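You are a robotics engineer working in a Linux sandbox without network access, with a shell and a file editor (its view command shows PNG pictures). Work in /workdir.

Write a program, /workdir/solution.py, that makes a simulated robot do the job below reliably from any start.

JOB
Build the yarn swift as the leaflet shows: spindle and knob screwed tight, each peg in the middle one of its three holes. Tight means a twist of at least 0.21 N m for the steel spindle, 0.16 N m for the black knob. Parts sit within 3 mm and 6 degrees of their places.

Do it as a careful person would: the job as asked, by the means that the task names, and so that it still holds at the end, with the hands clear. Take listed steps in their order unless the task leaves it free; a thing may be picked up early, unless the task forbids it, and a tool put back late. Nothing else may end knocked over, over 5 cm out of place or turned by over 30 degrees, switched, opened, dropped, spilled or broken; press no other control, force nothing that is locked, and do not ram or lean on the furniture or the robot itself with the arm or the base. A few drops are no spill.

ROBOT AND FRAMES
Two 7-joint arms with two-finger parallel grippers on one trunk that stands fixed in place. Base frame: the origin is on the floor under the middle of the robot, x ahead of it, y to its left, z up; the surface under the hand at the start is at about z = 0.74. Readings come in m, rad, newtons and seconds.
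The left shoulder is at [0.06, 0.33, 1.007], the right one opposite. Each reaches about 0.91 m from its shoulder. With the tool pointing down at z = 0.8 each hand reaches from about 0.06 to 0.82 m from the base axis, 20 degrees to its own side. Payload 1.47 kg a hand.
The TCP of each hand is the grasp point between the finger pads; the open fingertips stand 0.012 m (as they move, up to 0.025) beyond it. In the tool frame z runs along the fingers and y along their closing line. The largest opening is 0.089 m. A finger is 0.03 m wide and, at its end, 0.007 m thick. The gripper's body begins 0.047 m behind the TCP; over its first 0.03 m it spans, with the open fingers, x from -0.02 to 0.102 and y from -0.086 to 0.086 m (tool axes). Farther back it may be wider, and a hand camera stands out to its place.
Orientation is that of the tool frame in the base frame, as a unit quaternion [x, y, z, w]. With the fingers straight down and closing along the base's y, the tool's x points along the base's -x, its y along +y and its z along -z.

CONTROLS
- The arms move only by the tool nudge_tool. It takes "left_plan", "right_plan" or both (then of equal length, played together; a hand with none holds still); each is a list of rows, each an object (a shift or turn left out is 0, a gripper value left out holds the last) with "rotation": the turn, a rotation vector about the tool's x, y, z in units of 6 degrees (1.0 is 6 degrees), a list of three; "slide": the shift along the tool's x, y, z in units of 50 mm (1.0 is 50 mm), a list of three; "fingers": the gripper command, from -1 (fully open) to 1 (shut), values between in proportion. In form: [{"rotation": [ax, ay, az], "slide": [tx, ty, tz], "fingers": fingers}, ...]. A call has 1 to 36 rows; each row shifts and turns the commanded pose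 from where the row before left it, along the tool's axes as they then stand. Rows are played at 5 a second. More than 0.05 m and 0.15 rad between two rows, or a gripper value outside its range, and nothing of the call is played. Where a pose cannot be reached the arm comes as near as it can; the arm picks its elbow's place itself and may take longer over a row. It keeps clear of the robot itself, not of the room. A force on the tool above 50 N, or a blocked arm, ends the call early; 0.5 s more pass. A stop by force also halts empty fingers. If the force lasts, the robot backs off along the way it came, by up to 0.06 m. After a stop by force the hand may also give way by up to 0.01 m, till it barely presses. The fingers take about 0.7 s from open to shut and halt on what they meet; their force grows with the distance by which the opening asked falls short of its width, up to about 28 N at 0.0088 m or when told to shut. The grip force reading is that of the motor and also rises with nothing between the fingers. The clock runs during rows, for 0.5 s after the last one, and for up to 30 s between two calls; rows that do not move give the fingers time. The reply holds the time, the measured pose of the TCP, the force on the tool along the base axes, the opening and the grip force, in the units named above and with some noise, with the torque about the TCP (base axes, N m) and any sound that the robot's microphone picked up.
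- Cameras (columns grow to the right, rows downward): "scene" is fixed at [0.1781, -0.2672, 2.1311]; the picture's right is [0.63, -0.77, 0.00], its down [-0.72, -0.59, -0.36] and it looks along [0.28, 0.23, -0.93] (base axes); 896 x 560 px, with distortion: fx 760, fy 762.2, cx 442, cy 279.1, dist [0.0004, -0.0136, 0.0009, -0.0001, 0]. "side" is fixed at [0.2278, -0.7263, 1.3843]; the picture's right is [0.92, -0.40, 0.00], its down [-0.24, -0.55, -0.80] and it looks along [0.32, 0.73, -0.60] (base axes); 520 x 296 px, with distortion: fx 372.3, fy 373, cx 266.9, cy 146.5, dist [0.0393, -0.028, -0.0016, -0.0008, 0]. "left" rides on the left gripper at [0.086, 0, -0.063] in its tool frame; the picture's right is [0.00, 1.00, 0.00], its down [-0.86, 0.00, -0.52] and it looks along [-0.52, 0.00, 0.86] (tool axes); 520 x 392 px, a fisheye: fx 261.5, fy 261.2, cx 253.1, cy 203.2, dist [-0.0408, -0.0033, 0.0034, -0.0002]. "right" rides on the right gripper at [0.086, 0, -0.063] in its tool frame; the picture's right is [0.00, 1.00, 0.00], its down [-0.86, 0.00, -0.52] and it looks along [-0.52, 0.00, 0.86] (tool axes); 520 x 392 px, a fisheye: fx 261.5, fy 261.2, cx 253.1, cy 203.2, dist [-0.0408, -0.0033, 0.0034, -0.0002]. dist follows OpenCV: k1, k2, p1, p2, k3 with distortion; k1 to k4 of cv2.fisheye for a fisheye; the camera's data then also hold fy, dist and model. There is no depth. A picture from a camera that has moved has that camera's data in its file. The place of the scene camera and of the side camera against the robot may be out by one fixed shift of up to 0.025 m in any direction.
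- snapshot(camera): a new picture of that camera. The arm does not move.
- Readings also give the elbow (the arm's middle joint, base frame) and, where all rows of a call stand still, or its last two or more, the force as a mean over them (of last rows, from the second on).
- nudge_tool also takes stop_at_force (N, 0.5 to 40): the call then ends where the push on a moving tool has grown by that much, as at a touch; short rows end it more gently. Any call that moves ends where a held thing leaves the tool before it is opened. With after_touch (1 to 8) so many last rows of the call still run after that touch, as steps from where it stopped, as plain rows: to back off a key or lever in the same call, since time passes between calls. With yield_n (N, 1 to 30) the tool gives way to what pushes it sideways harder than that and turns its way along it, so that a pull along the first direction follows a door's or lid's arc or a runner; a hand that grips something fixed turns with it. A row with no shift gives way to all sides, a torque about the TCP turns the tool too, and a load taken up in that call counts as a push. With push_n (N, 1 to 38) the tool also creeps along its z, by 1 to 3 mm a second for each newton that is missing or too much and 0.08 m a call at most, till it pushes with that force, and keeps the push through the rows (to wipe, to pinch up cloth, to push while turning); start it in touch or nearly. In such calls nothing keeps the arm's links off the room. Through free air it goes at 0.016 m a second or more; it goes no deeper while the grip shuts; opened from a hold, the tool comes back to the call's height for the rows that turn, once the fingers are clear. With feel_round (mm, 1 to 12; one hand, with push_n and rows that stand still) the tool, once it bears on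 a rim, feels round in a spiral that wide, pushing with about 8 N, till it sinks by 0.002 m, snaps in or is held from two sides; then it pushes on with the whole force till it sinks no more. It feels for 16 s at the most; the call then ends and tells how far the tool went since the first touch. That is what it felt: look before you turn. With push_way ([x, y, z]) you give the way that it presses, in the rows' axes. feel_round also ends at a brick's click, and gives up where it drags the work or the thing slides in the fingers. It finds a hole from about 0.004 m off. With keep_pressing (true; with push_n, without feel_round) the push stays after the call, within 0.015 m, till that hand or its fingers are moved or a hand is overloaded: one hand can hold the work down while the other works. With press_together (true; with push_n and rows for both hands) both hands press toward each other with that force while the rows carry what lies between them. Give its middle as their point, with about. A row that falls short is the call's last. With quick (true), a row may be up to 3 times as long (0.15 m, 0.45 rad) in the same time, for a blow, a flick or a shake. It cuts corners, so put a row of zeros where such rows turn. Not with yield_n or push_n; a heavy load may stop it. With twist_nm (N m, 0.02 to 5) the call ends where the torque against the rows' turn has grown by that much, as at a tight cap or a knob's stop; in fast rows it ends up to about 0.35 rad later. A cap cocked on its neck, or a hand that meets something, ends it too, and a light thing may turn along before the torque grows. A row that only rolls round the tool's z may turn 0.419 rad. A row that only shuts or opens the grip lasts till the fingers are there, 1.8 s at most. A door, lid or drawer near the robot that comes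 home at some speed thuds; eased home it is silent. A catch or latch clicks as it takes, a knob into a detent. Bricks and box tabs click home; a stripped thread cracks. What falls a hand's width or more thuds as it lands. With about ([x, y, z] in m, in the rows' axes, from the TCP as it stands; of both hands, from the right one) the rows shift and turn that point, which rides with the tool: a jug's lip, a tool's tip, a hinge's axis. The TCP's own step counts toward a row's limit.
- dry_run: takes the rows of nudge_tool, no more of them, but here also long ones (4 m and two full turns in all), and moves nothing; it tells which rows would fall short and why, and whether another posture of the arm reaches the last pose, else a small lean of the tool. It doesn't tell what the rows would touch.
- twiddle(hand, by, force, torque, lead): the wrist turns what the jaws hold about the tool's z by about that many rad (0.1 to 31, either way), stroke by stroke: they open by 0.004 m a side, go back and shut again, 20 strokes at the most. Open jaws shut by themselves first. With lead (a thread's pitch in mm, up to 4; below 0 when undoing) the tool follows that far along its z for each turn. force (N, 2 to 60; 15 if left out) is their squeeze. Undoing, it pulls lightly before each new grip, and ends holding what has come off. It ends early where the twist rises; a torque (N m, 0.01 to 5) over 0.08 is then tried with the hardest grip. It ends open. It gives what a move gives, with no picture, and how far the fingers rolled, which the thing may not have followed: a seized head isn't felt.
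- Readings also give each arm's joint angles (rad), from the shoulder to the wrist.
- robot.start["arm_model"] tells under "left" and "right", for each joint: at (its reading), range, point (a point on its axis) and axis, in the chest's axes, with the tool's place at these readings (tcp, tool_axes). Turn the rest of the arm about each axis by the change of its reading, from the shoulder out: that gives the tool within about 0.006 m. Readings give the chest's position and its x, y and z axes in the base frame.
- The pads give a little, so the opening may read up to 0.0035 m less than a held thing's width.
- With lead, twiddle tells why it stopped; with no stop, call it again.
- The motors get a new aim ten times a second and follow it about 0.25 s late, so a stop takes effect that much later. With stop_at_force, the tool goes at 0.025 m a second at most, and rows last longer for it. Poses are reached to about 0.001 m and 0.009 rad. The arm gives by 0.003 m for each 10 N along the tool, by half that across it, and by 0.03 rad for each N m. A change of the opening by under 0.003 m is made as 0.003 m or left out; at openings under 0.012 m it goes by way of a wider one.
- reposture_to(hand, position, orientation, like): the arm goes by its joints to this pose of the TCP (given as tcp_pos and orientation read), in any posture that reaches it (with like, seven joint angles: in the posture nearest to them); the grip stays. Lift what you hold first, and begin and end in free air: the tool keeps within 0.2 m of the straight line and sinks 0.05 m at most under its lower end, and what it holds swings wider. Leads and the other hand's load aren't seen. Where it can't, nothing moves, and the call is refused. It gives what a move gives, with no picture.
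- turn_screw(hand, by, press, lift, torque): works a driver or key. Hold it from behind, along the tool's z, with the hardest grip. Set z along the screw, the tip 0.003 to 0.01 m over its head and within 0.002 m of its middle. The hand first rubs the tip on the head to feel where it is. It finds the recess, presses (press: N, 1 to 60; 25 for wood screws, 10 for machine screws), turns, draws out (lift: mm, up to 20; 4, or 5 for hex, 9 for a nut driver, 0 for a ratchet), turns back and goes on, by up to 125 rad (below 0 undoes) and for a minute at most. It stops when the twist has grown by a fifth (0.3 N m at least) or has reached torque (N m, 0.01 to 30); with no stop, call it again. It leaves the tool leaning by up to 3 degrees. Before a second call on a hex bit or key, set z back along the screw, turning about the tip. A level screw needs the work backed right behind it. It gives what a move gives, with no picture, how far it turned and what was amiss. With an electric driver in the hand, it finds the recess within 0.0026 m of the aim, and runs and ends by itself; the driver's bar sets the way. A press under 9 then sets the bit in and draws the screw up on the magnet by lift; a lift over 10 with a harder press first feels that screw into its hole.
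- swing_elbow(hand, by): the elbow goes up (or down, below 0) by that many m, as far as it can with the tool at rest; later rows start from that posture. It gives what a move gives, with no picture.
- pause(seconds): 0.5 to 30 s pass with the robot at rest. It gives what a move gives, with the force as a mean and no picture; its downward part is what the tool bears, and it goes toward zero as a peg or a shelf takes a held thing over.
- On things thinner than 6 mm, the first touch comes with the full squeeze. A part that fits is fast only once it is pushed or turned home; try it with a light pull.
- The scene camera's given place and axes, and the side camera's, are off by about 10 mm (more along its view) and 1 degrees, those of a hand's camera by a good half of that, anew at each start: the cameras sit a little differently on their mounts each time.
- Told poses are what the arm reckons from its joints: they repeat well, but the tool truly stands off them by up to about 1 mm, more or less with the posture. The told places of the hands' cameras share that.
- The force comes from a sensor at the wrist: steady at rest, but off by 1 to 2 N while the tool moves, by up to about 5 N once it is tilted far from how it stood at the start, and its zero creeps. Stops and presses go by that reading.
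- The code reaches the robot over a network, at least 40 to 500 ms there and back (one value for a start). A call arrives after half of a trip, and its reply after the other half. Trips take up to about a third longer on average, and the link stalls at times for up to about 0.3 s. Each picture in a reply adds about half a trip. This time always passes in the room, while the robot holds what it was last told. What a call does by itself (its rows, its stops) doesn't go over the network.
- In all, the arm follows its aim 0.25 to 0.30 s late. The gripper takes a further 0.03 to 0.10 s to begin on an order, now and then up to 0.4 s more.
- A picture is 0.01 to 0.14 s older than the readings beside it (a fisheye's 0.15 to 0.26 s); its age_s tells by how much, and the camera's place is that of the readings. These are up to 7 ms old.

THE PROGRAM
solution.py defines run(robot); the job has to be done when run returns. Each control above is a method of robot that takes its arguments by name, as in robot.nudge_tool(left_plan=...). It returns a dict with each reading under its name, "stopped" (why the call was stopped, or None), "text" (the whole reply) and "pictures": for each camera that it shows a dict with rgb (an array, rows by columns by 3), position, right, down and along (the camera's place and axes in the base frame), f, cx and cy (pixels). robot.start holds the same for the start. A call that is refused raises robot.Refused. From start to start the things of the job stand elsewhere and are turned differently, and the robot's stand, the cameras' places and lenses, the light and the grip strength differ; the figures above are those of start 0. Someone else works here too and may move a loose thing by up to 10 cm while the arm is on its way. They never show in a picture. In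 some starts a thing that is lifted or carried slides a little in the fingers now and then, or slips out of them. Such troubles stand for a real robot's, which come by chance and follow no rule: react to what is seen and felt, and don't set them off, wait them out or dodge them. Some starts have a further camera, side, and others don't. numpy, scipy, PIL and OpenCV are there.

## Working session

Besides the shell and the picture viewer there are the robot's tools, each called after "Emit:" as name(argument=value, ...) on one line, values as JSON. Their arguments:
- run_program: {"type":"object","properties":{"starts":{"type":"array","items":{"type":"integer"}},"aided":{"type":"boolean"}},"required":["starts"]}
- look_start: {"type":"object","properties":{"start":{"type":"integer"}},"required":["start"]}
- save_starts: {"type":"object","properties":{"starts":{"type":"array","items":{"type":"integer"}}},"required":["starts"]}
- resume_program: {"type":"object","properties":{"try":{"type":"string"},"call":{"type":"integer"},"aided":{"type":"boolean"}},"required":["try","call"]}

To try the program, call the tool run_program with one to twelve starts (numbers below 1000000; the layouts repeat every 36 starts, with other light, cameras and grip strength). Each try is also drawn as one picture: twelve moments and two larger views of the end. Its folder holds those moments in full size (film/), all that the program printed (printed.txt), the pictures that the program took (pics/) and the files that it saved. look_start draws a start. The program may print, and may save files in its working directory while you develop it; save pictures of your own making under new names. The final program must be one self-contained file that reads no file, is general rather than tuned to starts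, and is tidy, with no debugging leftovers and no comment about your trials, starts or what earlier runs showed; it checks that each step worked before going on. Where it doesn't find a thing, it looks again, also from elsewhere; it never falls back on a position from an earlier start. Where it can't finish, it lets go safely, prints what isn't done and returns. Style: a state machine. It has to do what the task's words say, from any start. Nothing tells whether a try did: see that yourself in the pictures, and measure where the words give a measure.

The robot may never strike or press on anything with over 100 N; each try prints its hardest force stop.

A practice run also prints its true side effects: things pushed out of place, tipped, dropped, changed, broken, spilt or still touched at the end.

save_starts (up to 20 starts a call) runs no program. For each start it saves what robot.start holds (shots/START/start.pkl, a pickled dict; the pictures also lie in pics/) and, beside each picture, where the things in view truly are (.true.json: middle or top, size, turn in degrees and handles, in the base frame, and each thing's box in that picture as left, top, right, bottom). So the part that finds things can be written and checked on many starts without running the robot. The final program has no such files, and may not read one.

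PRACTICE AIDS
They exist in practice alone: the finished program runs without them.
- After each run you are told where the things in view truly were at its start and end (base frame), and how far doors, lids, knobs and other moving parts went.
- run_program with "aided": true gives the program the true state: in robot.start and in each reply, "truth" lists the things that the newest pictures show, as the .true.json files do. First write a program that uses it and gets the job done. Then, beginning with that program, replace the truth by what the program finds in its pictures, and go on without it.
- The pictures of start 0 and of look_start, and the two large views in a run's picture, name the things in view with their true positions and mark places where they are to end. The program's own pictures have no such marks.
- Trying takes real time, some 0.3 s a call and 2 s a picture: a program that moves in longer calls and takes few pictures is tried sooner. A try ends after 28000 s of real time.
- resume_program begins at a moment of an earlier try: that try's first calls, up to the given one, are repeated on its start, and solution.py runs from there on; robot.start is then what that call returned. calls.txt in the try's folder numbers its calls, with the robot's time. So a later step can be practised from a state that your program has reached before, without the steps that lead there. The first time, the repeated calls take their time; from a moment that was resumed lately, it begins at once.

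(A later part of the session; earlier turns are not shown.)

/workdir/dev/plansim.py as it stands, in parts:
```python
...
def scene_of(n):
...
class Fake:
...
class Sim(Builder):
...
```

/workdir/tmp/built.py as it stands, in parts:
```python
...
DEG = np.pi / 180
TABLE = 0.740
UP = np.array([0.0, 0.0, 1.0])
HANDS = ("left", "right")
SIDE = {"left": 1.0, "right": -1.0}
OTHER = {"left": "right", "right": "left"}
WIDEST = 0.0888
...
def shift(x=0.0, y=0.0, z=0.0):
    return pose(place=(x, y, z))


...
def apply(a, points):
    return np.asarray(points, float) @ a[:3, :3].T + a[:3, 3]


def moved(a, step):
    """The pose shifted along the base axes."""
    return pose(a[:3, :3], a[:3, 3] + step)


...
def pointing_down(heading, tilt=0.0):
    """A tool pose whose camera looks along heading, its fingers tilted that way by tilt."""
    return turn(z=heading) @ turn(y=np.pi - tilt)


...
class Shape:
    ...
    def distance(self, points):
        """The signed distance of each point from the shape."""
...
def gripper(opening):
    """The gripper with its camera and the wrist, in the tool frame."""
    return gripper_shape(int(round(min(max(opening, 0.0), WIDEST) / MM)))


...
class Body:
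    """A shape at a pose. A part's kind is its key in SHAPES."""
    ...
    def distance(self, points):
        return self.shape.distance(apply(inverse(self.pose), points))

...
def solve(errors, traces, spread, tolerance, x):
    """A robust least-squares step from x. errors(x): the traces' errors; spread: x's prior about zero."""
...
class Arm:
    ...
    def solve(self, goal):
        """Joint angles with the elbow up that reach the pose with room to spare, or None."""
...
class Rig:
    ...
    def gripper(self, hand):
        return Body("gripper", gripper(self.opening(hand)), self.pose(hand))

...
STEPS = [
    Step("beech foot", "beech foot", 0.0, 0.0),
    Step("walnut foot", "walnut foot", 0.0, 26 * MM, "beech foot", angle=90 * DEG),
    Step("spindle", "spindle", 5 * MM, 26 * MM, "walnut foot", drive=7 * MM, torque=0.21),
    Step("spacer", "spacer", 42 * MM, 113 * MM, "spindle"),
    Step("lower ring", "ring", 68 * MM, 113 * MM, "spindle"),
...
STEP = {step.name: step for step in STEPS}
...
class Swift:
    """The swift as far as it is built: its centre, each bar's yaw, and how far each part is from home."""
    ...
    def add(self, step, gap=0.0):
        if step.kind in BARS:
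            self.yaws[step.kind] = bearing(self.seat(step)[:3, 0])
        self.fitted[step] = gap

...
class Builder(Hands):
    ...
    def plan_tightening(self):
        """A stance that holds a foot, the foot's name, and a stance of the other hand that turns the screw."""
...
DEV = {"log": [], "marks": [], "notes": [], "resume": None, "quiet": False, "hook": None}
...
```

```bash
cd /workdir; cat > dev/t41.py <<'E'
from plansim import *
b=Sim(Fake(3)); b.out=[]; b.parked=set(HANDS); b.scene=scene_of(3); b.scene.loose=[x for x in b.scene.loose if x.kind=='peg']
for name in ('spindle','knob'):
  for c in ((0.52,-0.02),(0.43,0.1),(0.43,-0.14),(0.61,-0.14),(0.60,0.03)):
    row=[]; t0=time.time()
    for yaw in range(0,90,11):
        sw=b.scene.swift=Swift(np.r_[c,TABLE],yaw*DEG); b.step=STEP[name]
        for s in STEPS[:STEPS.index(b.step)+1]: sw.add(s)
        DEV['notes'].clear()
        try: h,f,w=b.plan_tightening(); row.append('%s%.1f'%(h.hand[0],float(DEV['notes'][-1].split()[3])))
        except Mishap: row.append('NONE')
    print(name,c,*row,'%.1fs'%((time.time()-t0)/9),flush=True)
for hand in HANDS:
  for z in (0.06,0.2):
    place=np.array([0.45,0,TABLE+z]); holding = moved(pointing_down(-SIDE[hand] * 115 * DEG), place + 0.05 * UP)
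    viewing = moved(pointing_down(SIDE[hand] * 110 * DEG, 35 * DEG), place) @ shift(0.042, 0, -0.091)
    print(hand,b.rig.arms[hand].solve(holding),b.rig.arms[OTHER[hand]].solve(viewing),Body('g',gripper(0.03),holding).distance(apply(viewing,gripper(WIDEST).skin)).min())
E
python3 dev/t41.py
```

```text
spindle (0.52, -0.02) l4.3 l4.1 l4.0 l4.1 r4.1 r4.1 r4.2 r4.3 r4.3 1.0s
spindle (0.43, 0.1) r3.7 l3.9 l3.8 l3.7 r4.2 l3.8 l4.0 r4.0 r3.9 0.8s
spindle (0.43, -0.14) l3.6 l3.8 l3.8 r3.8 r3.8 r3.9 r4.0 l4.0 l3.8 0.8s
spindle (0.61, -0.14) l4.6 l4.5 l4.5 r4.5 l4.7 l4.8 r4.8 l4.8 l4.6 1.2s
spindle (0.6, 0.03) r4.7 r4.8 r4.8 l4.4 l4.5 l4.5 r4.5 r4.7 r4.6 1.1s
knob (0.52, -0.02) l4.8 l4.6 l4.4 l4.4 l4.3 r4.4 r4.4 r4.6 r4.8 0.6s
knob (0.43, 0.1) r4.4 l4.5 l4.2 l4.2 r4.0 r4.0 r4.9 r4.2 r4.3 0.4s
knob (0.43, -0.14) l4.3 l4.2 l4.9 l4.1 l4.1 r4.2 r4.3 r4.6 l4.3 0.4s
knob (0.61, -0.14) l5.0 l4.9 l4.7 l4.7 l5.0 l5.9 l7.0 l5.3 l5.1 1.1s
knob (0.6, 0.03) r5.1 r5.4 l5.5 l4.7 r4.6 r4.6 r4.7 r4.9 r5.1 0.7s
left [0.702 0.281 0.    2.042 0.    0.819 1.837] [0.254 0.264 0.057 2.136 0.772 0.934 0.998] 0.023171270374759138
left [0.702 0.122 0.    1.827 0.    1.192 1.837] [ 0.275  0.056 -0.001  1.994  0.654  1.224  1.226] 0.02317127037475916
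right [ 0.702  0.28  -0.     2.042  0.     0.819  1.837] [0.254 0.264 0.058 2.135 0.772 0.934 0.998] 0.023171270374759138
right [ 0.702  0.122 -0.     1.828  0.     1.192  1.837] [ 0.275  0.056 -0.     1.994  0.653  1.224  1.226] 0.02317127037475916
```

```bash
cd /workdir; ls; wc -l src/*.py; cat dev/build.py
```

```text
dev
pics
runs
shots
solution.py
src
start0
tmp
   311 src/a_geometry.py
   493 src/b_vision.py
   189 src/c_arms.py
   300 src/d_plan.py
   299 src/e_scene.py
   409 src/f_skills.py
   370 src/g_machine.py
  2371 total
"""build.py final | dev [extra.py] | resume RUN CALL [extra.py]"""
import sys,glob,re,pickle,zlib,base64
src=''.join(open(f).read() for f in sorted(glob.glob('/workdir/src/[a-z]_*.py')))
mode=sys.argv[1]
if mode=='final': out=''.join(l for l in src.splitlines(True) if not l.rstrip().endswith('#DEV'))
else:
    out=src+open('/workdir/dev/devtail.py').read(); rest=sys.argv[2:]
    if mode=='resume':
        start,log,marks=pickle.load(open(f'/workdir/runs/{rest[0]}/log.pkl','rb'))
        n,state,blob=[m for m in marks if m[0]==int(rest[1])][0]
        first={k:start[k] for k in ('arm_model','chest axes','chest position')}; first['pictures']={h:{k:v for k,v in start['pictures'][h].items() if k!='rgb'} for h in ('left','right')}
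        out+='\nDEV["resume"]=%r\n'%base64.b64encode(zlib.compress(pickle.dumps((first,state,blob)))); rest=rest[2:]; calls=open(f'/workdir/runs/{sys.argv[2]}/calls.txt').read().splitlines(); print('resume at',n,state,'-> call',n+len(calls)-len(log))
    for f in rest: out+='\n'+open(f).read()
open('/workdir/solution.py','w').write(out); compile(out,'solution.py','exec'); print(len(out.splitlines()),'lines')
```

```bash
cd /workdir; cat src/a_geometry.py
```

```text
"""Builds the yarn swift: feet, spindle, spacer, rings, arms, knob and pegs, in the leaflet's order.

The hand cameras are calibrated on the parts themselves and every part is located by fitting its
outline. Grasps and paths are checked against a model of the table top. A state machine runs the
steps; each step looks before it grips, checks its result, and is taken up again after a mishap.
"""
import itertools
from collections import Counter
from dataclasses import dataclass
from enum import Enum, auto
from functools import cached_property, lru_cache

import cv2
import numpy as np
from scipy.spatial import cKDTree
from scipy.spatial.transform import Rotation

MM = 0.001
DEG = np.pi / 180
TABLE = 0.740
UP = np.array([0.0, 0.0, 1.0])
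HANDS = ("left", "right")
SIDE = {"left": 1.0, "right": -1.0}
OTHER = {"left": "right", "right": "left"}
WIDEST = 0.0888
PITCH = 1.25 * MM


# ---------------------------------------------------------------------------------------------
# Poses (4 x 4 matrices)
# ---------------------------------------------------------------------------------------------

def pose(rotation=None, place=(0, 0, 0)):
    result = np.eye(4)
    if rotation is not None:
        result[:3, :3] = rotation
    result[:3, 3] = place
    return result


def shift(x=0.0, y=0.0, z=0.0):
    return pose(place=(x, y, z))


def turn(x=0.0, y=0.0, z=0.0):
    """The pose that turns by the rotation vector (x, y, z)."""
    return pose(cv2.Rodrigues(np.array([x, y, z], float))[0])


def inverse(a):
    return pose(a[:3, :3].T, -a[:3, :3].T @ a[:3, 3])


def apply(a, points):
    return np.asarray(points, float) @ a[:3, :3].T + a[:3, 3]


def moved(a, step):
    """The pose shifted along the base axes."""
    return pose(a[:3, :3], a[:3, 3] + step)


def turned_about(a, centre, angle):
    """The pose turned about the upright line through centre."""
    return shift(*centre) @ turn(z=angle) @ shift(*-np.asarray(centre)) @ a


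def rotation_between(a, b):
    """The rotation vector from pose a to pose b, in the axes of a."""
    return Rotation.from_matrix(a[:3, :3].T @ b[:3, :3]).as_rotvec()


def norm(v):
    return np.linalg.norm(v, axis=-1)


def unit(v):
    return v / (norm(v)[..., None] + 1e-12)


def level(angle):
    return np.array([np.cos(angle), np.sin(angle), 0.0])


def bearing(v):
    return np.arctan2(v[1], v[0])


def wrap(angle, period=2 * np.pi):
    return (angle + period / 2) % period - period / 2


def lean(a):
    """The angle between the pose's z axis and the vertical."""
    return np.arccos(np.clip(a[2, 2], -1, 1))


def pointing_down(heading, tilt=0.0):
    """A tool pose whose camera looks along heading, its fingers tilted that way by tilt."""
    return turn(z=heading) @ turn(y=np.pi - tilt)


# ---------------------------------------------------------------------------------------------
# Shapes
# ---------------------------------------------------------------------------------------------

class Shape:
    """A union of boxes (x0, x1, y0, y1, z0, z1) and drums about z (radius, z0, z1), given in mm.

    Holes (x, y, z, radius, facing) are rims on faces that look up (1) or down (-1) along z.
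    """

    def __init__(self, material, boxes=(), drums=(), holes=(), spacing=4.0):
        self.material = material
        self.boxes = np.array(boxes, float).reshape(-1, 3, 2) * MM
        self.drums = np.array(drums, float).reshape(-1, 3) * MM
        self.holes = np.array(holes, float).reshape(-1, 5) * [MM, MM, MM, MM, 1]
        self.spacing = spacing * MM
        self.hulls = [np.array(list(itertools.product(*box))) for box in self.boxes]
        self.hulls += [np.vstack([self.circle(r, z, 16)[0] for z in ends]) for r, *ends in self.drums]
        self.corners = np.vstack(self.hulls)
        self.middle = (self.corners.min(0) + self.corners.max(0)) / 2
        self.radius = norm(self.corners - self.middle).max()

    @staticmethod
    def circle(radius, z, count):
        """Points on a circle about the z axis, and their tangents."""
        a = (np.arange(count) + 0.5) * 2 * np.pi / count
        return (np.c_[radius * np.cos(a), radius * np.sin(a), np.full(count, z)],
                np.c_[-np.sin(a), np.cos(a), np.zeros(count)])

    def steps(self, low, high, margin=0.0):
        return np.linspace(low + margin, high - margin, int((high - low) / self.spacing) + 2)

    @cached_property
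    def skin(self):
        """Points all over the surface."""
        points = [np.array(np.meshgrid(*[self.steps(*span) for span in box])).reshape(3, -1).T
                  for box in self.boxes]
        points += [self.circle(radius, z, 20)[0] for r, *ends in self.drums
                   for z in self.steps(*ends) for radius in (r, r / 2)]
        points = np.vstack(points)
        return points[self.distance(points) > -0.2 * MM]

    @cached_property
    def edges(self):
        """Points on the sharp edges, their tangents, and which way a hole's rim faces (else 0)."""
        found = []
        for box, axis in itertools.product(self.boxes, range(3)):
            spans = [self.steps(*span, 1.5 * MM) if k == axis else span for k, span in enumerate(box)]
            points = np.array(np.meshgrid(*spans)).reshape(3, -1).T
            found.append((points, np.tile(np.eye(3)[axis], (len(points), 1)), 0))
        for radius, *ends in self.drums:
            found += [(*self.circle(radius, z, int(8 + radius / (0.6 * MM))), 0) for z in ends]
        for x, y, z, radius, facing in self.holes:
            points, tangents = self.circle(radius, z, 16)
            found.append((points + [x, y, 0], tangents, facing))
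        return (np.vstack([f[0] for f in found]), np.vstack([f[1] for f in found]),
                np.concatenate([np.full(len(f[0]), f[2]) for f in found]))

    def flanks(self, eye):
        """Points on the lines where the drums turn away from an eye."""
        points = [np.zeros((0, 3))]
        for radius, *ends in self.drums:
            if norm(eye[:2]) > 1.05 * radius:
                for side in (-1, 1):
                    rim = radius * level(bearing(eye) + side * np.arccos(radius / norm(eye[:2])))
                    points.append(rim + np.outer(self.steps(*ends, 1.0 * MM), UP))
        return np.vstack(points)

    def distance(self, points):
        """The signed distance of each point from the shape."""
        best = np.full(len(points), np.inf)
        excess = [np.abs(points - box.mean(1)) - np.diff(box).T / 2 for box in self.boxes]
        excess += [np.c_[norm(points[:, :2]) - r, np.abs(points[:, 2] - (a + b) / 2) - (b - a) / 2]
                   for r, a, b in self.drums]
        for e in excess:
            best = np.minimum(best, norm(np.maximum(e, 0)) + np.minimum(e.max(1), 0))
        return best

    def cast(self, eye, rays):
        """How far along each ray the shape is hit; infinity for a miss."""
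        rays = np.where(np.abs(rays) < 1e-9, 1e-9, rays)
        spans = []
        for box in self.boxes:
            a, b = (box[:, 0] - eye) / rays, (box[:, 1] - eye) / rays
            spans.append((np.minimum(a, b).max(1), np.maximum(a, b).min(1)))
        for radius, low, high in self.drums:
            flat = (rays[:, :2] ** 2).sum(1)
            centre = -(rays[:, :2] @ eye[:2]) / flat
            square = centre ** 2 - (eye[:2] @ eye[:2] - radius ** 2) / flat
            half = np.where(square > 0, np.sqrt(np.abs(square)), -1.0)
            a, b = (low - eye[2]) / rays[:, 2], (high - eye[2]) / rays[:, 2]
            spans.append((np.maximum(centre - half, np.minimum(a, b)),
                          np.minimum(centre + half, np.maximum(a, b))))
        return np.min([np.where((near < far) & (near > 0), near, np.inf) for near, far in spans], 0)


def bar(material, length, width, height, notch_up, hole_places, hole_radius):
    """A bar with a half-lap notch in its middle."""
    x, y, gap = length / 2, width / 2, width / 2 + 0.5
    bridge = (0, height / 2) if notch_up else (height / 2, height)
    holes = [(0, 0, bridge[1], hole_radius, 1), (0, 0, bridge[0], hole_radius, -1)]
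    for place, side in itertools.product(hole_places, (-1, 1)):
        holes += [(side * place, 0, height, hole_radius, 1), (side * place, 0, 0, hole_radius, -1)]
    return Shape(material, holes=holes, spacing=5.0, boxes=[
        (-x, -gap, -y, y, 0, height), (gap, x, -y, y, 0, height), (-gap, gap, -y, y, *bridge)])


def chamfered(radius, low, high):
    return [(radius, low + 1.3, high - 1.3), (radius - 1.3, low, high)]


def sleeve(material, radius, height, bore):
    return Shape(material, drums=chamfered(radius, 0, height), holes=[(0, 0, height, bore, 1), (0, 0, 0, bore, -1)])


# Each part's origin is the middle of its underside as it sits in the finished swift.
SHAPES = {
    "beech foot": bar("beech", 200, 38, 26, True, (), 4.35),
    "walnut foot": bar("walnut", 200, 38, 26, False, (), 4.35),
    "beech arm": bar("beech", 330, 28, 18, True, (70, 110, 150), 4.2),
    "walnut arm": bar("walnut", 330, 28, 18, False, (70, 110, 150), 4.2),
    "spacer": sleeve("walnut", 13.6, 26, 4.3),
    "ring": sleeve("brass", 13.2, 8, 4.6),
    "spindle": Shape("steel", drums=[(3.8, 0, 21), *chamfered(14.6, 21, 37), (4, 37, 107), (3.2, 107, 108)], spacing=3.0),
    "knob": Shape("black", drums=[(10, 0, 6), (14.6, 6, 20)]),
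    "peg": Shape("beech", drums=[(3.9, 0, 15), (7, 15, 86), (8.2, 86, 90.5), (5.8, 90.5, 93.5)]),
    "block": Shape("beech", boxes=[(-82.5, 82.5, -47.5, 47.5, 0, 26)], holes=[(55, 0, 26, 4.55, 1)], spacing=5.0),
    "leaflet": Shape("paper", boxes=[(0, 3, -210, 210, 0, 282)], spacing=5.5),
}
LEAFLET_LEAN = 20 * DEG
PEG_SOCKETS = [(x * MM, y * MM, 11 * MM) for x in (-50, 0) for y in (-25, 25)]
PEG_RADIUS = 110 * MM
FINGERTIPS = Shape("black", spacing=1.5, boxes=[
    (-x, x, *sorted((side * inner, side * outer)), -22, tip) for side in (-1, 1)
    for x, inner, outer, tip in ((14.2, 44.4, 46.4, 10.8), (15, 46.4, 52, 10.7))])


def fingertip(opening):
    """How far the fingertips stand beyond the TCP; the fingers swing on links."""
    return np.sqrt(0.055 ** 2 - (0.035465 - (WIDEST - opening) / 2) ** 2) - 0.030039


@lru_cache(maxsize=None)
def gripper_shape(opening_mm):
    half, tip = opening_mm / 2, fingertip(opening_mm * MM) / MM
    boxes = [(-20, 30, -48, 48, -77, -47), (-38, 40, -48, 48, -150, -77), (-58, -33, -22, 22, -122, -78),
             (73, 110, -18, 18, -100, -62), (30, 85, -12, 12, -125, -85)]
    for side in (-1, 1):
        for x, inner, outer, low, high in ((15, 0, 7, tip - 12, tip), (15, 0, 12, tip - 45, tip - 12),
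                                           (17, 0, 25, tip - 64, tip - 42), (18, 5, 42, -88, tip - 64)):
            boxes.append((-x, x, *sorted((side * (half + inner), side * (half + outer))), low, high))
    return Shape("black", boxes=boxes, drums=[(48, -270, -150)], spacing=10.0)


def gripper(opening):
    """The gripper with its camera and the wrist, in the tool frame."""
    return gripper_shape(int(round(min(max(opening, 0.0), WIDEST) / MM)))


@dataclass(eq=False)
class Body:
    """A shape at a pose. A part's kind is its key in SHAPES."""
    kind: str
    shape: Shape
    pose: np.ndarray

    @property
    def place(self):
        return self.pose[:3, 3]

    @property
    def middle(self):
        return apply(self.pose, self.shape.middle)

    def at(self, new_pose):
        return Body(self.kind, self.shape, new_pose)

    def skin(self):
        return apply(self.pose, self.shape.skin)

    def distance(self, points):
        return self.shape.distance(apply(inverse(self.pose), points))

    def cast(self, eye, rays):
        return self.shape.cast(apply(inverse(self.pose), eye), rays @ self.pose[:3, :3])


def part(kind, part_pose):
    return Body(kind, SHAPES[kind], part_pose)


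def resting(kind, attitude):
    """The pose of a part that lies in that attitude, its middle over the origin, on z = 0."""
    shape = SHAPES[kind]
    middle = apply(attitude, shape.middle)
    return shift(-middle[0], -middle[1], -apply(attitude, shape.corners)[:, 2].min()) @ attitude


# The ways in which each part can lie; the first is the usual one.
BAR_ATTITUDES = [np.eye(4), turn(x=np.pi), turn(x=np.pi / 2)]
ATTITUDES = {kind: BAR_ATTITUDES for kind in SHAPES if kind.endswith(("foot", "arm"))}
ATTITUDES.update({
    "spacer": [np.eye(4), turn(y=np.pi / 2)],
    "ring": [np.eye(4), turn(y=np.pi / 2)],
    "knob": [np.eye(4), turn(y=np.pi), turn(y=np.pi / 2)],
    "spindle": [turn(y=98.5 * DEG), np.eye(4)],
    "peg": [turn(y=88.8 * DEG)],
    "block": [np.eye(4)],
})
```

```bash
cd /workdir; cat src/b_vision.py
```

```text
# ---------------------------------------------------------------------------------------------
# Pictures
# ---------------------------------------------------------------------------------------------

WARM = ("beech", "walnut", "brass")


def ramp(value, low, high):
    return np.clip((value - low) / (high - low), 0, 1).astype(np.float32)


def sample(image, pixels):
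    pixels = np.asarray(pixels, np.float32)
    return cv2.remap(image, pixels[..., 0], pixels[..., 1], cv2.INTER_LINEAR, borderMode=cv2.BORDER_REPLICATE)


def told_mount(picture, tool_pose):
    """The camera's pose in the tool frame, as the robot tells it."""
    axes = Rotation.from_matrix(np.c_[picture["right"], picture["down"], picture["along"]]).as_matrix()
    return inverse(tool_pose) @ pose(axes, picture["position"])


class View:
    """A hand camera's picture, with the grippers as they stood when it was taken."""

    def __init__(self, picture, hand, mount, grippers):
        self.hand, self.grippers = hand, grippers
        self.tool = grippers[HANDS.index(hand)].pose
        self.pose = self.tool @ mount
        self.focal = np.array([picture["f"], picture.get("fy", picture["f"])])
        self.centre = np.array([picture["cx"], picture["cy"]])
        self.lens = np.r_[picture["dist"][3::-1], 1.0]
        self.rgb = cv2.GaussianBlur(np.asarray(picture["rgb"], np.float32), (0, 0), 0.6)
        self.size = np.array(self.rgb.shape[1::-1])
        self.classify()

    @property
    def eye(self):
        return self.pose[:3, 3]

    def pixels(self, points, camera=None):
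        q = apply(inverse(self.pose if camera is None else camera), points)
        off_axis = norm(q[..., :2]) + 1e-12
        angle = np.arctan2(off_axis, q[..., 2])
        return q[..., :2] * (angle * np.polyval(self.lens, angle ** 2) / off_axis)[..., None] * self.focal + self.centre

    def rays(self, pixels):
        q = (pixels - self.centre) / self.focal
        reach = angle = norm(q) + 1e-12
        for _ in range(6):
            angle = reach / np.polyval(self.lens, angle ** 2)
        local = np.concatenate([q * (np.sin(angle) / reach)[..., None], np.cos(angle)[..., None]], -1)
        return local @ self.pose[:3, :3].T

    def shows(self, pixels, margin=4):
        inside = ((pixels > margin) & (pixels < self.size - 1 - margin)).all(-1)
        return inside & (norm((pixels - self.centre) / self.focal) < 0.98)

    @cached_property
    def grain(self):
        """The strength of the edge at each pixel, times the cosine and sine of twice its direction."""
        down, right = np.gradient(np.log(cv2.GaussianBlur(self.rgb, (0, 0), 0.7) + 8), axis=(0, 1))
        strength = (right ** 2 + down ** 2).sum(2) + 0.04 ** 2
        return np.dstack([(right ** 2 - down ** 2).sum(2), 2 * (right * down).sum(2)]) * (self.open / strength)[..., None]

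    def classify(self):
        """Sorts the pixels into materials by their tint against the table's."""
        logs = np.log(cv2.GaussianBlur(self.rgb, (0, 0), 0.7) + 4)
        orange, red = logs[..., 0] - logs[..., 2], logs[..., 0] - logs[..., 1]
        rows, columns = np.mgrid[2:self.size[1]:4, 2:self.size[0]:4]
        grid = np.stack([columns, rows], -1)
        rays = self.rays(grid)
        hidden = np.any([np.isfinite(body.cast(self.eye, rays.reshape(-1, 3))) for body in self.grippers], 0)
        hidden = cv2.dilate(hidden.reshape(rows.shape).astype(np.uint8), np.ones((5, 5)))
        self.open = 1 - cv2.resize(hidden.astype(np.float32), tuple(self.size))
        spots = self.eye + rays * ((TABLE - self.eye[2]) / np.minimum(rays[..., 2], -0.01))[..., None]
        table = (self.shows(grid) & (hidden == 0) & (orange[rows, columns] < 0.42)
                 & (np.abs(spots[..., 0] - 0.53) < 0.25) & (np.abs(spots[..., 1]) < 0.36))
        tints = [np.median(t[rows, columns][table]) for t in (orange, red)] if table.sum() > 300 else (0.12, 0.02)
        orange, red = orange - tints[0], red - tints[1]
        self.warmth = self.rgb[..., 0] - np.float32(np.exp(tints[0] + 0.05)) * self.rgb[..., 2]
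        warm = ramp(orange, 0.28, 0.45)
        walnut = ramp(red - 0.10 - 0.37 * orange, -0.02, 0.02)
        brass = ramp(0.30 * orange - red, -0.03, 0.03)
        self.light = logs[..., 1]
        self.materials = {"warm": warm, "walnut": warm * walnut, "brass": warm * brass,
                          "beech": warm * (1 - walnut) * (1 - brass),
                          "coloured": np.maximum(warm, ramp(np.maximum(np.abs(red), -orange), 0.25, 0.4))}


# ---------------------------------------------------------------------------------------------
# Fitting a part's outline to pictures
# ---------------------------------------------------------------------------------------------

@dataclass
class Trace:
    """Points of a part's outline in one view, and where the picture has its edges beside them."""
    view: View
    points: np.ndarray
    outward: np.ndarray
    normals: np.ndarray
    edges: np.ndarray
    found: np.ndarray

    def misses(self, part_pose, camera=None):
        """How many pixels each point lies outside of its edge."""
        return (self.view.pixels(apply(part_pose, self.points), camera) * self.normals).sum(1) - self.edges


def outline(view, body, others):
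    """The part's visible outline and hole rims.

    Gives the points and their outward directions in the part's frame, the same in the picture,
    and which of them have shade beyond them.
    """
    shape, eye = body.shape, apply(inverse(body.pose), view.eye)
    points, tangents, facing = shape.edges
    flanks = shape.flanks(eye)
    points, tangents = np.vstack([points, flanks]), np.vstack([tangents, np.tile(UP, (len(flanks), 1))])
    facing = np.r_[facing, np.zeros(len(flanks))]
    depth, rays = norm(points - eye), unit(points - eye)
    across = unit(np.cross(rays, tangents))
    ahead, behind = (shape.cast(eye, rays + side * 2e-4 * across) for side in (1, -1))
    rim = (facing * rays[:, 2] < -0.3) & (ahead > depth - 0.5 * MM)
    keep = rim | ((facing == 0) & (np.isfinite(ahead) != np.isfinite(behind)))
    sign = np.where(rim, np.sign((across * np.cross(UP, tangents)).sum(1)), np.where(np.isfinite(ahead), -1, 1))
    shaded = rim
    if shape.material == "walnut" and len(shape.boxes):
        # Dark side faces merge with their shadows, so the top face's border is used as well.
        up, half = np.rint(body.pose[2, :3]), np.ptp(shape.corners, axis=0) / 2
        from_top = points - shape.middle - up * half
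        crease = ~keep & (np.abs(from_top @ up) < 0.1 * MM) & (np.abs(from_top) > half - 0.1 * MM).any(1)
        keep, shaded, sign = keep | crease, rim | crease, np.where(crease, np.sign((across * from_top).sum(1)), sign)
    points, rim, shaded, depth, outward = (a[keep] for a in (points, rim, shaded, depth, across * sign[:, None]))
    rays, across = rays[keep] @ body.pose[:3, :3].T, outward @ body.pose[:3, :3].T
    pixels = view.pixels(view.eye + rays)
    along = unit(view.pixels(view.eye + rays + 1e-3 * np.cross(across, rays)) - pixels)
    normals = along[:, ::-1] * [1, -1]
    normals *= np.sign(((view.pixels(view.eye + rays + 1e-3 * across) - pixels) * normals).sum(1))[:, None]

    keep = view.shows(pixels)
    inner, outer = unit(rays - 0.008 * across), unit(rays + 0.012 * across)
    for other in others + (view.grippers if body.kind != "fingertips" else []):
        towards = other.middle - view.eye
        if other is body or not keep.any() or norm(np.cross(rays[keep], towards)).min() > other.shape.radius + 0.01:
            continue
        beside = other.cast(view.eye, outer)
        keep &= np.minimum(other.cast(view.eye, inner), beside) > depth
        alike = {shape.material, other.shape.material}
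        if alike <= set(WARM) or alike == {"black"}:
            keep &= rim | np.isinf(beside)
    return points[keep], outward[keep], pixels[keep], normals[keep], shaded[keep]


def trace(view, body, others, reach):
    """Looks for the part's edges within reach pixels of where they should be."""
    points, outward, pixels, normals, shaded = outline(view, body, others)
    if len(points) < 6:
        return None
    offsets = np.arange(-reach - 2.5, reach + 2.51, 0.5)
    spots = pixels[:, None] + normals[:, None] * offsets[:, None]
    rgb = sample(view.rgb, spots)

    def fall(profile):
        return profile[:, :-4] - profile[:, 4:]

    if body.shape.material in WARM:
        warmth = sample(view.warmth, spots)
        rough = np.maximum(shaded[:, None] * fall(np.log(rgb[..., 0] + 20)) / 0.2, fall(warmth / (rgb[..., 0] + 30)) / 0.08)
        fine = fall(warmth)
    elif body.shape.material == "black":
        rough, fine = -fall(np.log(rgb[..., 0] + 8)) / 0.09, -fall(rgb[..., 0])
    else:
        rough = fine = np.abs(fall(np.log(rgb + 8))).max(-1) / 0.06
    offsets = offsets[2:-2]
    peak = (rough[:, 3:-3] >= rough[:, 2:-4]) & (rough[:, 3:-3] >= rough[:, 4:-2])
    merit = np.minimum(rough[:, 3:-3], 2.0) * peak * np.exp(-0.5 * (offsets[3:-3] / reach) ** 2)
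    best = merit.argmax(1) + 3
    rows = np.arange(len(best))
    window = best[:, None] + np.arange(-3, 4)
    mass = fine[rows[:, None], window]
    mass = np.maximum(mass - 0.5 * mass.max(1, keepdims=True), 0) + 1e-9
    where = (mass * offsets[window]).sum(1) / mass.sum(1)
    found = (rough[rows, best] > 1) & (merit.max(1) > 0)
    return Trace(view, points, outward, normals, (pixels * normals).sum(1) + where, found)


def solve(errors, traces, spread, tolerance, x):
    """A robust least-squares step from x. errors(x): the traces' errors; spread: x's prior about zero."""
    weights = np.concatenate([t.found * min(1.0, 30 / max(t.found.sum(), 1)) / 0.4 ** 2 for t in traces])
    start = errors(x)
    slopes = np.array([(errors(x + 1e-3 * step) - start) / 1e-3 for step in np.diag(spread)]).T
    step = np.zeros(len(x))
    for scale in tolerance * np.array([4, 2, 1, 1, 1]):
        weighed = slopes.T * weights / (1 + ((start + slopes @ step) / scale) ** 2) ** 2
        step = -np.linalg.solve(weighed @ slopes + np.eye(len(x)), weighed @ start + x / spread)
    return x + step * spread


@dataclass
class Match:
    """A fitted part. share: how much of its outline the pictures bear out, in the worst direction."""
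    body: Body
    share: float
    count: int
    shown: int

    def __bool__(self):
        return bool(self.share > (0.42 if self.body.shape.material in ("steel", "paper") else 0.5) and self.count >= 12)

    @property
    def refuted(self):
        """Whether the pictures show the place well, and the part is not there."""
        return self.shown >= 25 and self.share < 0.3


def judge(body, views, others, riders=()):
    agree, weights = [np.zeros(0)], [np.zeros((0, 3))]
    for each, view in itertools.product([body, *riders], views):
        slack = np.clip(0.9 * MM * view.focal[0] / norm(each.middle - view.eye), 1.0, 1.7)
        if t := trace(view, each, others, round(3 * slack)):
            agree.append(t.found * ramp(np.abs(t.misses(each.pose)) / slack, 2.2, 1.0))
            weights.append((t.outward @ each.pose[:3, :3].T @ body.pose[:3, :3]) ** 2)
    agree, weights = np.concatenate(agree), np.vstack(weights)
    shares = (agree @ weights + 4 * agree.sum() / max(len(agree), 1)) / (weights.sum(0) + 4)
    return Match(body, shares.min(), int(agree.sum()), len(agree))


def fit(body, views, others, spread, axes=None, reaches=(8, 5, 3, 3), riders=()):
    """Fits a part, and riders that are joined to it, to the views.

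    spread: how far it may shift (mm) along, and turn (degrees) about, each of the axes.
    """
    spread = np.r_[np.array(spread) * [MM, MM, MM, DEG, DEG, DEG], 0.5] + 1e-7
    frame, group = pose(axes, body.middle), [body, *riders]
    others = [other for other in others if other not in group]

    def change(y):
        return frame @ shift(*y[:3]) @ turn(*y[3:6]) @ inverse(frame)

    def errors(y):
        move = change(y)
        return np.concatenate([t.misses(move @ each.pose) + y[6] for each, t in traces])

    x = np.zeros(7)
    for reach in (*reaches, None):
        now = [each.at(change(x) @ each.pose) for each in group]
        traces = [(each, t) for each, placed in zip(group, now) for view in views
                  if reach and (t := trace(view, placed, others + now, reach))]
        if not traces:
            return judge(now[0], views, others + now, now[1:])
        x = solve(errors, [t for _, t in traces], spread, 0.25 * reach, x)


LYING, STANDING = (15, 15, 0, 0, 0, 8), (1, 1, 1, 1, 1, 0)


# ---------------------------------------------------------------------------------------------
# Searching the table
# ---------------------------------------------------------------------------------------------

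CELL = 2 * MM
WHOLE_TABLE = np.array([[0.15, -0.62], [1.0, 0.62]])


class Plan:
    """The views laid onto a level plane, as maps whose rows run along x and columns along y."""

    def __init__(self, views, bounds, height, known):
        self.origin = np.maximum(bounds[0], WHOLE_TABLE[0])
        counts = np.maximum(np.ceil((np.minimum(bounds[1], WHOLE_TABLE[1]) - self.origin) / CELL), 2).astype(int)
        self.spots = np.dstack([*(np.mgrid[:counts[0], :counts[1]] * CELL + self.origin[:, None, None]),
                                np.full(counts, height)])
        self.layers = []
        for view in views:
            pixels = view.pixels(self.spots)
            steep = (view.eye[2] - height) / norm(self.spots - view.eye)
            weight = (view.shows(pixels) * sample(view.open, pixels) * ramp(steep, 0.4, 1.0) ** 2).astype(np.float32)
            taken = np.zeros(counts, np.uint8)
            for body in known:
                for hull in body.shape.hulls:
                    corners = apply(body.pose, hull)
                    stretch = (view.eye[2] - height) / np.maximum(view.eye[2] - corners[:, 2:], 0.01)
                    cells = ((view.eye + (corners - view.eye) * stretch)[:, :2] - self.origin) / CELL
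                    cv2.fillConvexPoly(taken, cv2.convexHull(np.rint(cells[:, ::-1]).astype(np.int32)), 1)
            if weight.any():
                self.layers.append((view, pixels, weight, 1 - cv2.dilate(taken, np.ones((3, 3)))))

    def evidence(self, material):
        """From 0 to 1, how much each cell looks like the material and belongs to no known part."""
        total, weights = (np.zeros(self.spots.shape[:2], np.float32) for _ in range(2))
        for view, pixels, weight, free in self.layers:
            if material in view.materials:
                looks = sample(view.materials[material], pixels)
            else:
                light = sample(view.light, pixels)
                looks = 1 - cv2.dilate(sample(view.materials["coloured"], pixels), np.ones((3, 3)))
                if material == "black":
                    looks *= ramp(cv2.morphologyEx(light, cv2.MORPH_BLACKHAT, np.ones((25, 25))), 0.08, 0.35)
                elif material == "steel":
                    closed, opened = (cv2.morphologyEx(light, op, np.ones((7, 7))) for op in (cv2.MORPH_CLOSE, cv2.MORPH_OPEN))
                    looks *= ramp(closed - opened, 0.06, 0.4)
                else:
                    looks *= ramp(np.roll(light, -2, 0) - np.roll(light, 2, 0), 0.08, 0.3)
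            total += weight * looks * free
            weights += weight * (0.15 + 0.85 * free)
        return total / (weights + 0.02)


def stencil(body):
    """A filter that rewards the body's footprint and marks down the band around it."""
    half = int(body.shape.radius / CELL) + 7
    inside = np.zeros((2 * half + 1, 2 * half + 1), np.uint8)
    for hull in body.shape.hulls:
        cells = apply(body.pose, hull)[:, 1::-1] / CELL + half
        cv2.fillConvexPoly(inside, cv2.convexHull(np.rint(cells * 16).astype(np.int32)), 1, shift=4)
    away = cv2.distanceTransform(1 - inside, cv2.DIST_L2, 3)
    band = (away > 2) & (away <= 6)
    return (inside / inside.sum() - 0.7 * band / band.sum()).astype(np.float32)


def headings(kind, attitude):
    """The turns about the vertical that make a part in this attitude look different."""
    shape = SHAPES[kind]
    if len(shape.drums) and abs(attitude[2, 2]) > 0.99:
        return [0.0]
    both_ways = kind in ("spindle", "peg", "knob", "block")
    return np.arange(0, 360 if both_ways else 180, 4 if shape.radius > 0.07 else 12) * DEG


def candidates(kind, attitude, views, known, bounds, floor, most):
    """The likeliest poses for a part that lies in this attitude on a surface at height floor."""
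    lying = part(kind, resting(kind, attitude))
    top = apply(lying.pose, lying.shape.corners)[:, 2].max()
    plan = Plan(views, bounds, floor + (0.03 if top > 0.05 else 0.45 * top if kind == "spindle" else 0.8 * top), known)
    evidence = plan.evidence(lying.shape.material)
    best, yaw = np.zeros_like(evidence), np.zeros_like(evidence)
    for angle in headings(kind, attitude):
        merit = cv2.filter2D(evidence, -1, stencil(lying.at(turn(z=angle) @ lying.pose)), borderType=cv2.BORDER_CONSTANT)
        yaw[merit > best] = angle
        best = np.maximum(best, merit)
    found = []
    while len(found) < most and best.max() > 0.15:
        row, column = np.unravel_index(best.argmax(), best.shape)
        found.append(shift(*plan.spots[row, column, :2], floor) @ turn(z=yaw[row, column]) @ lying.pose)
        cv2.circle(best, (int(column), int(row)), 10, 0, -1)
    return found


def search_clutter(views, known):
    """Points over whatever coloured thing is on the table and is none of the known ones."""
    plan = Plan(views, WHOLE_TABLE, TABLE + 0.02, known)
    cells = cv2.morphologyEx((plan.evidence("coloured") > 0.5).astype(np.uint8), cv2.MORPH_OPEN, np.ones((7, 7)))
    return plan.spots[cells > 0] + 0.04 * UP


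def sweep(body, views, reach):
    """The body shifted, within reach, to where its outline lies best along edges, and how well."""
    steps = np.arange(-reach, reach + MM, CELL)
    steps = np.array(np.meshgrid(steps, steps, [0.0])).reshape(3, -1).T
    merit = np.zeros(len(steps))
    for view in views:
        points, _, _, normals, _ = (a[::2] for a in outline(view, body, []))
        if len(points):
            grain = sample(view.grain, view.pixels(apply(body.pose, points) + steps[:, None]))
            merit += (grain * np.c_[normals[:, 0] ** 2 - normals[:, 1] ** 2, 2 * normals.prod(1)]).sum((1, 2))
    return merit.max(), body.at(moved(body.pose, steps[merit.argmax()]))


def best_swept(guesses, views, reach, most):
    swept = sorted((sweep(guess, views, reach) for guess in guesses), key=lambda result: -result[0])
    return [body for _, body in swept[:most]]


def nearest(views, place, count, reach=1.0):
    """The views that show the place from closest by."""
    showing = [view for view in views if view.shows(view.pixels(place), 15) and norm(view.eye - place) < reach]
    return sorted(showing, key=lambda view: norm(view.eye - place))[:count]


def around(place, reach):
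    return np.array([place[:2] - reach, place[:2] + reach])


def best_of(matches, known):
    matches = [m for m in matches if m and all(overlap(m.body, other) < 4 * MM for other in known)]
    return max(matches, key=lambda m: m.share * m.count ** 0.25).body if matches else None


def search(kind, attitudes, views, known, bounds=WHOLE_TABLE, floor=TABLE, most=3):
    """The best fitting part of this kind that is not among the known ones, or None."""
    guesses = [part(kind, guess) for attitude in attitudes
               for guess in candidates(kind, attitude, views, known, bounds, floor, most)]
    if kind not in ("spindle", "peg"):
        return best_of([fit(guess, views, known, LYING) for guess in guesses], known)
    matches = []
    for guess in guesses:
        turns = [guess.at(turned_about(guess.pose, guess.middle, (end + angle) * DEG))
                 for end in (0, 180) for angle in range(-15, 16, 5)]
        matches += [fit(body, views, known, LYING, reaches=(4, 3, 3))
                    for body in best_swept(turns, nearest(views, guess.middle, 3), 16 * MM, 2)]
    return best_of(matches, known)


def search_spindle_at(block, views, known):
    """The spindle where it stands with its collar on the block or lies beside it, or None."""
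    guesses = [part("spindle", block.pose @ shift(x * MM, y * MM, 5 * MM)) for x in range(-80, 81, 40) for y in (-40, 0, 40)]
    guesses = best_swept(guesses, nearest(views, block.middle, 3), 22 * MM, 4)
    matches = [fit(guess, views, known, (6, 6, 0.5, 3, 3, 0), reaches=(5, 4, 3, 3)) for guess in guesses]
    lying = search("spindle", ATTITUDES["spindle"][:1], views, known, around(block.place, 0.22))
    return best_of(matches + ([judge(lying, views, known)] if lying else []), known)


def search_leaflet(views, known):
    """The leaflet, found by its long bright lower edge at the back of the table, or None."""
    plan = Plan(views, WHOLE_TABLE, TABLE, known)
    evidence = plan.evidence("paper")
    guesses = []
    for angle in np.arange(-20, 21) * DEG:
        line = np.zeros((221, 221), np.float32)
        end = np.rint(105 * level(angle)[:2] * [1, -1]).astype(int)
        cv2.line(line, (110 - end).tolist(), (110 + end).tolist(), 1.0, 2)
        merit = cv2.filter2D(evidence, -1, line / line.sum(), borderType=cv2.BORDER_CONSTANT)
        merit[plan.spots[..., 0] < 0.6] = 0
        spot = plan.spots[np.unravel_index(merit.argmax(), merit.shape)]
        guesses.append((merit.max(), shift(*spot) @ turn(z=angle) @ turn(y=LEAFLET_LEAN)))
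    guess = max(guesses, key=lambda g: g[0])[1]
    matches = [fit(part("leaflet", guess @ shift(y=aside)), views, known, LYING) for aside in (0, -0.02, 0.02)]
    best = max(matches, key=lambda m: m.count)
    return best.body if best else None


def search_block(views, known, bounds=WHOLE_TABLE):
    """The peg block, its spare hole toward its x, or None."""
    block = search("block", ATTITUDES["block"], views, known, bounds, most=2)
    if block is None:
        return None
    both = [block, block.at(block.pose @ turn(z=np.pi))]
    spots = np.vstack([apply(body.pose, body.shape.holes[:, :3]) for body in both])
    lights = [sample(view.light, view.pixels(spots)[None])[0] for view in views
              if view.shows(view.pixels(spots)).all() and sample(view.open, view.pixels(spots)[None]).all()]
    return both[np.mean(lights, 0).argmin()] if lights else None


def overlap(body, other):
    """How deep two bodies reach into each other; below zero, the gap between them."""
    gap = norm(body.middle - other.middle) - body.shape.radius - other.shape.radius
    return -gap if gap > 0.03 else -other.distance(body.skin()).min()


def calibrate(views, bars, told):
    """Corrects the told mounts of both cameras by views of lying bars and of the open fingertips.

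    The views and the bars are moved to suit.
    """
    spread = np.r_[np.tile([5 * MM, 5 * MM, 12 * MM] + [0.7 * DEG] * 3, 2), np.tile([0.02, 0.02, 0.1], len(bars)), 0.3]
    first = [body.pose for body in bars]

    def unpack(y):
        return ({hand: told[hand] @ shift(*step[:3]) @ turn(*step[3:]) for hand, step in zip(HANDS, y[:12].reshape(2, 6))},
                [shift(*step[:2]) @ turned_about(start, start[:3, 3], step[2])
                 for start, step in zip(first, y[12:-1].reshape(-1, 3))])

    def errors(y):
        mounts, poses = unpack(y)
        return np.concatenate([t.misses(t.view.tool, t.view.tool @ mounts[t.view.hand]) if k is None else
                               t.misses(poses[k], t.view.tool @ mounts[t.view.hand]) + y[-1] for k, t in traces])

    x = np.zeros(len(spread))
    for reach in (14, 12, 9, 6, 5, 4, 3, 3, None):
        mounts, poses = unpack(x)
        for view in views:
            view.pose = view.tool @ mounts[view.hand]
        for body, new_pose in zip(bars, poses):
            body.pose = new_pose
        if reach:
            traces = [(k, trace(view, body, bars, reach)) for k, body in enumerate(bars) for view in views]
            if reach <= 6:
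                traces += [(None, trace_fingertips(view, reach + 2)) for view in views]
            traces = [(k, t) for k, t in traces if t]
            x = solve(errors, [t for _, t in traces], spread, 0.25 * reach, x)
    return mounts


def trace_fingertips(view, reach):
    """The edges of the camera's own fingertips, fully open."""
    t = trace(view, Body("fingertips", FINGERTIPS, view.tool), [], reach)
    if t:
        x, y, z = t.points.T
        t.found &= (z > 1 * MM) | ((np.abs(y) < 45 * MM) & (x < 0) & (z > -18 * MM))
    return t
```

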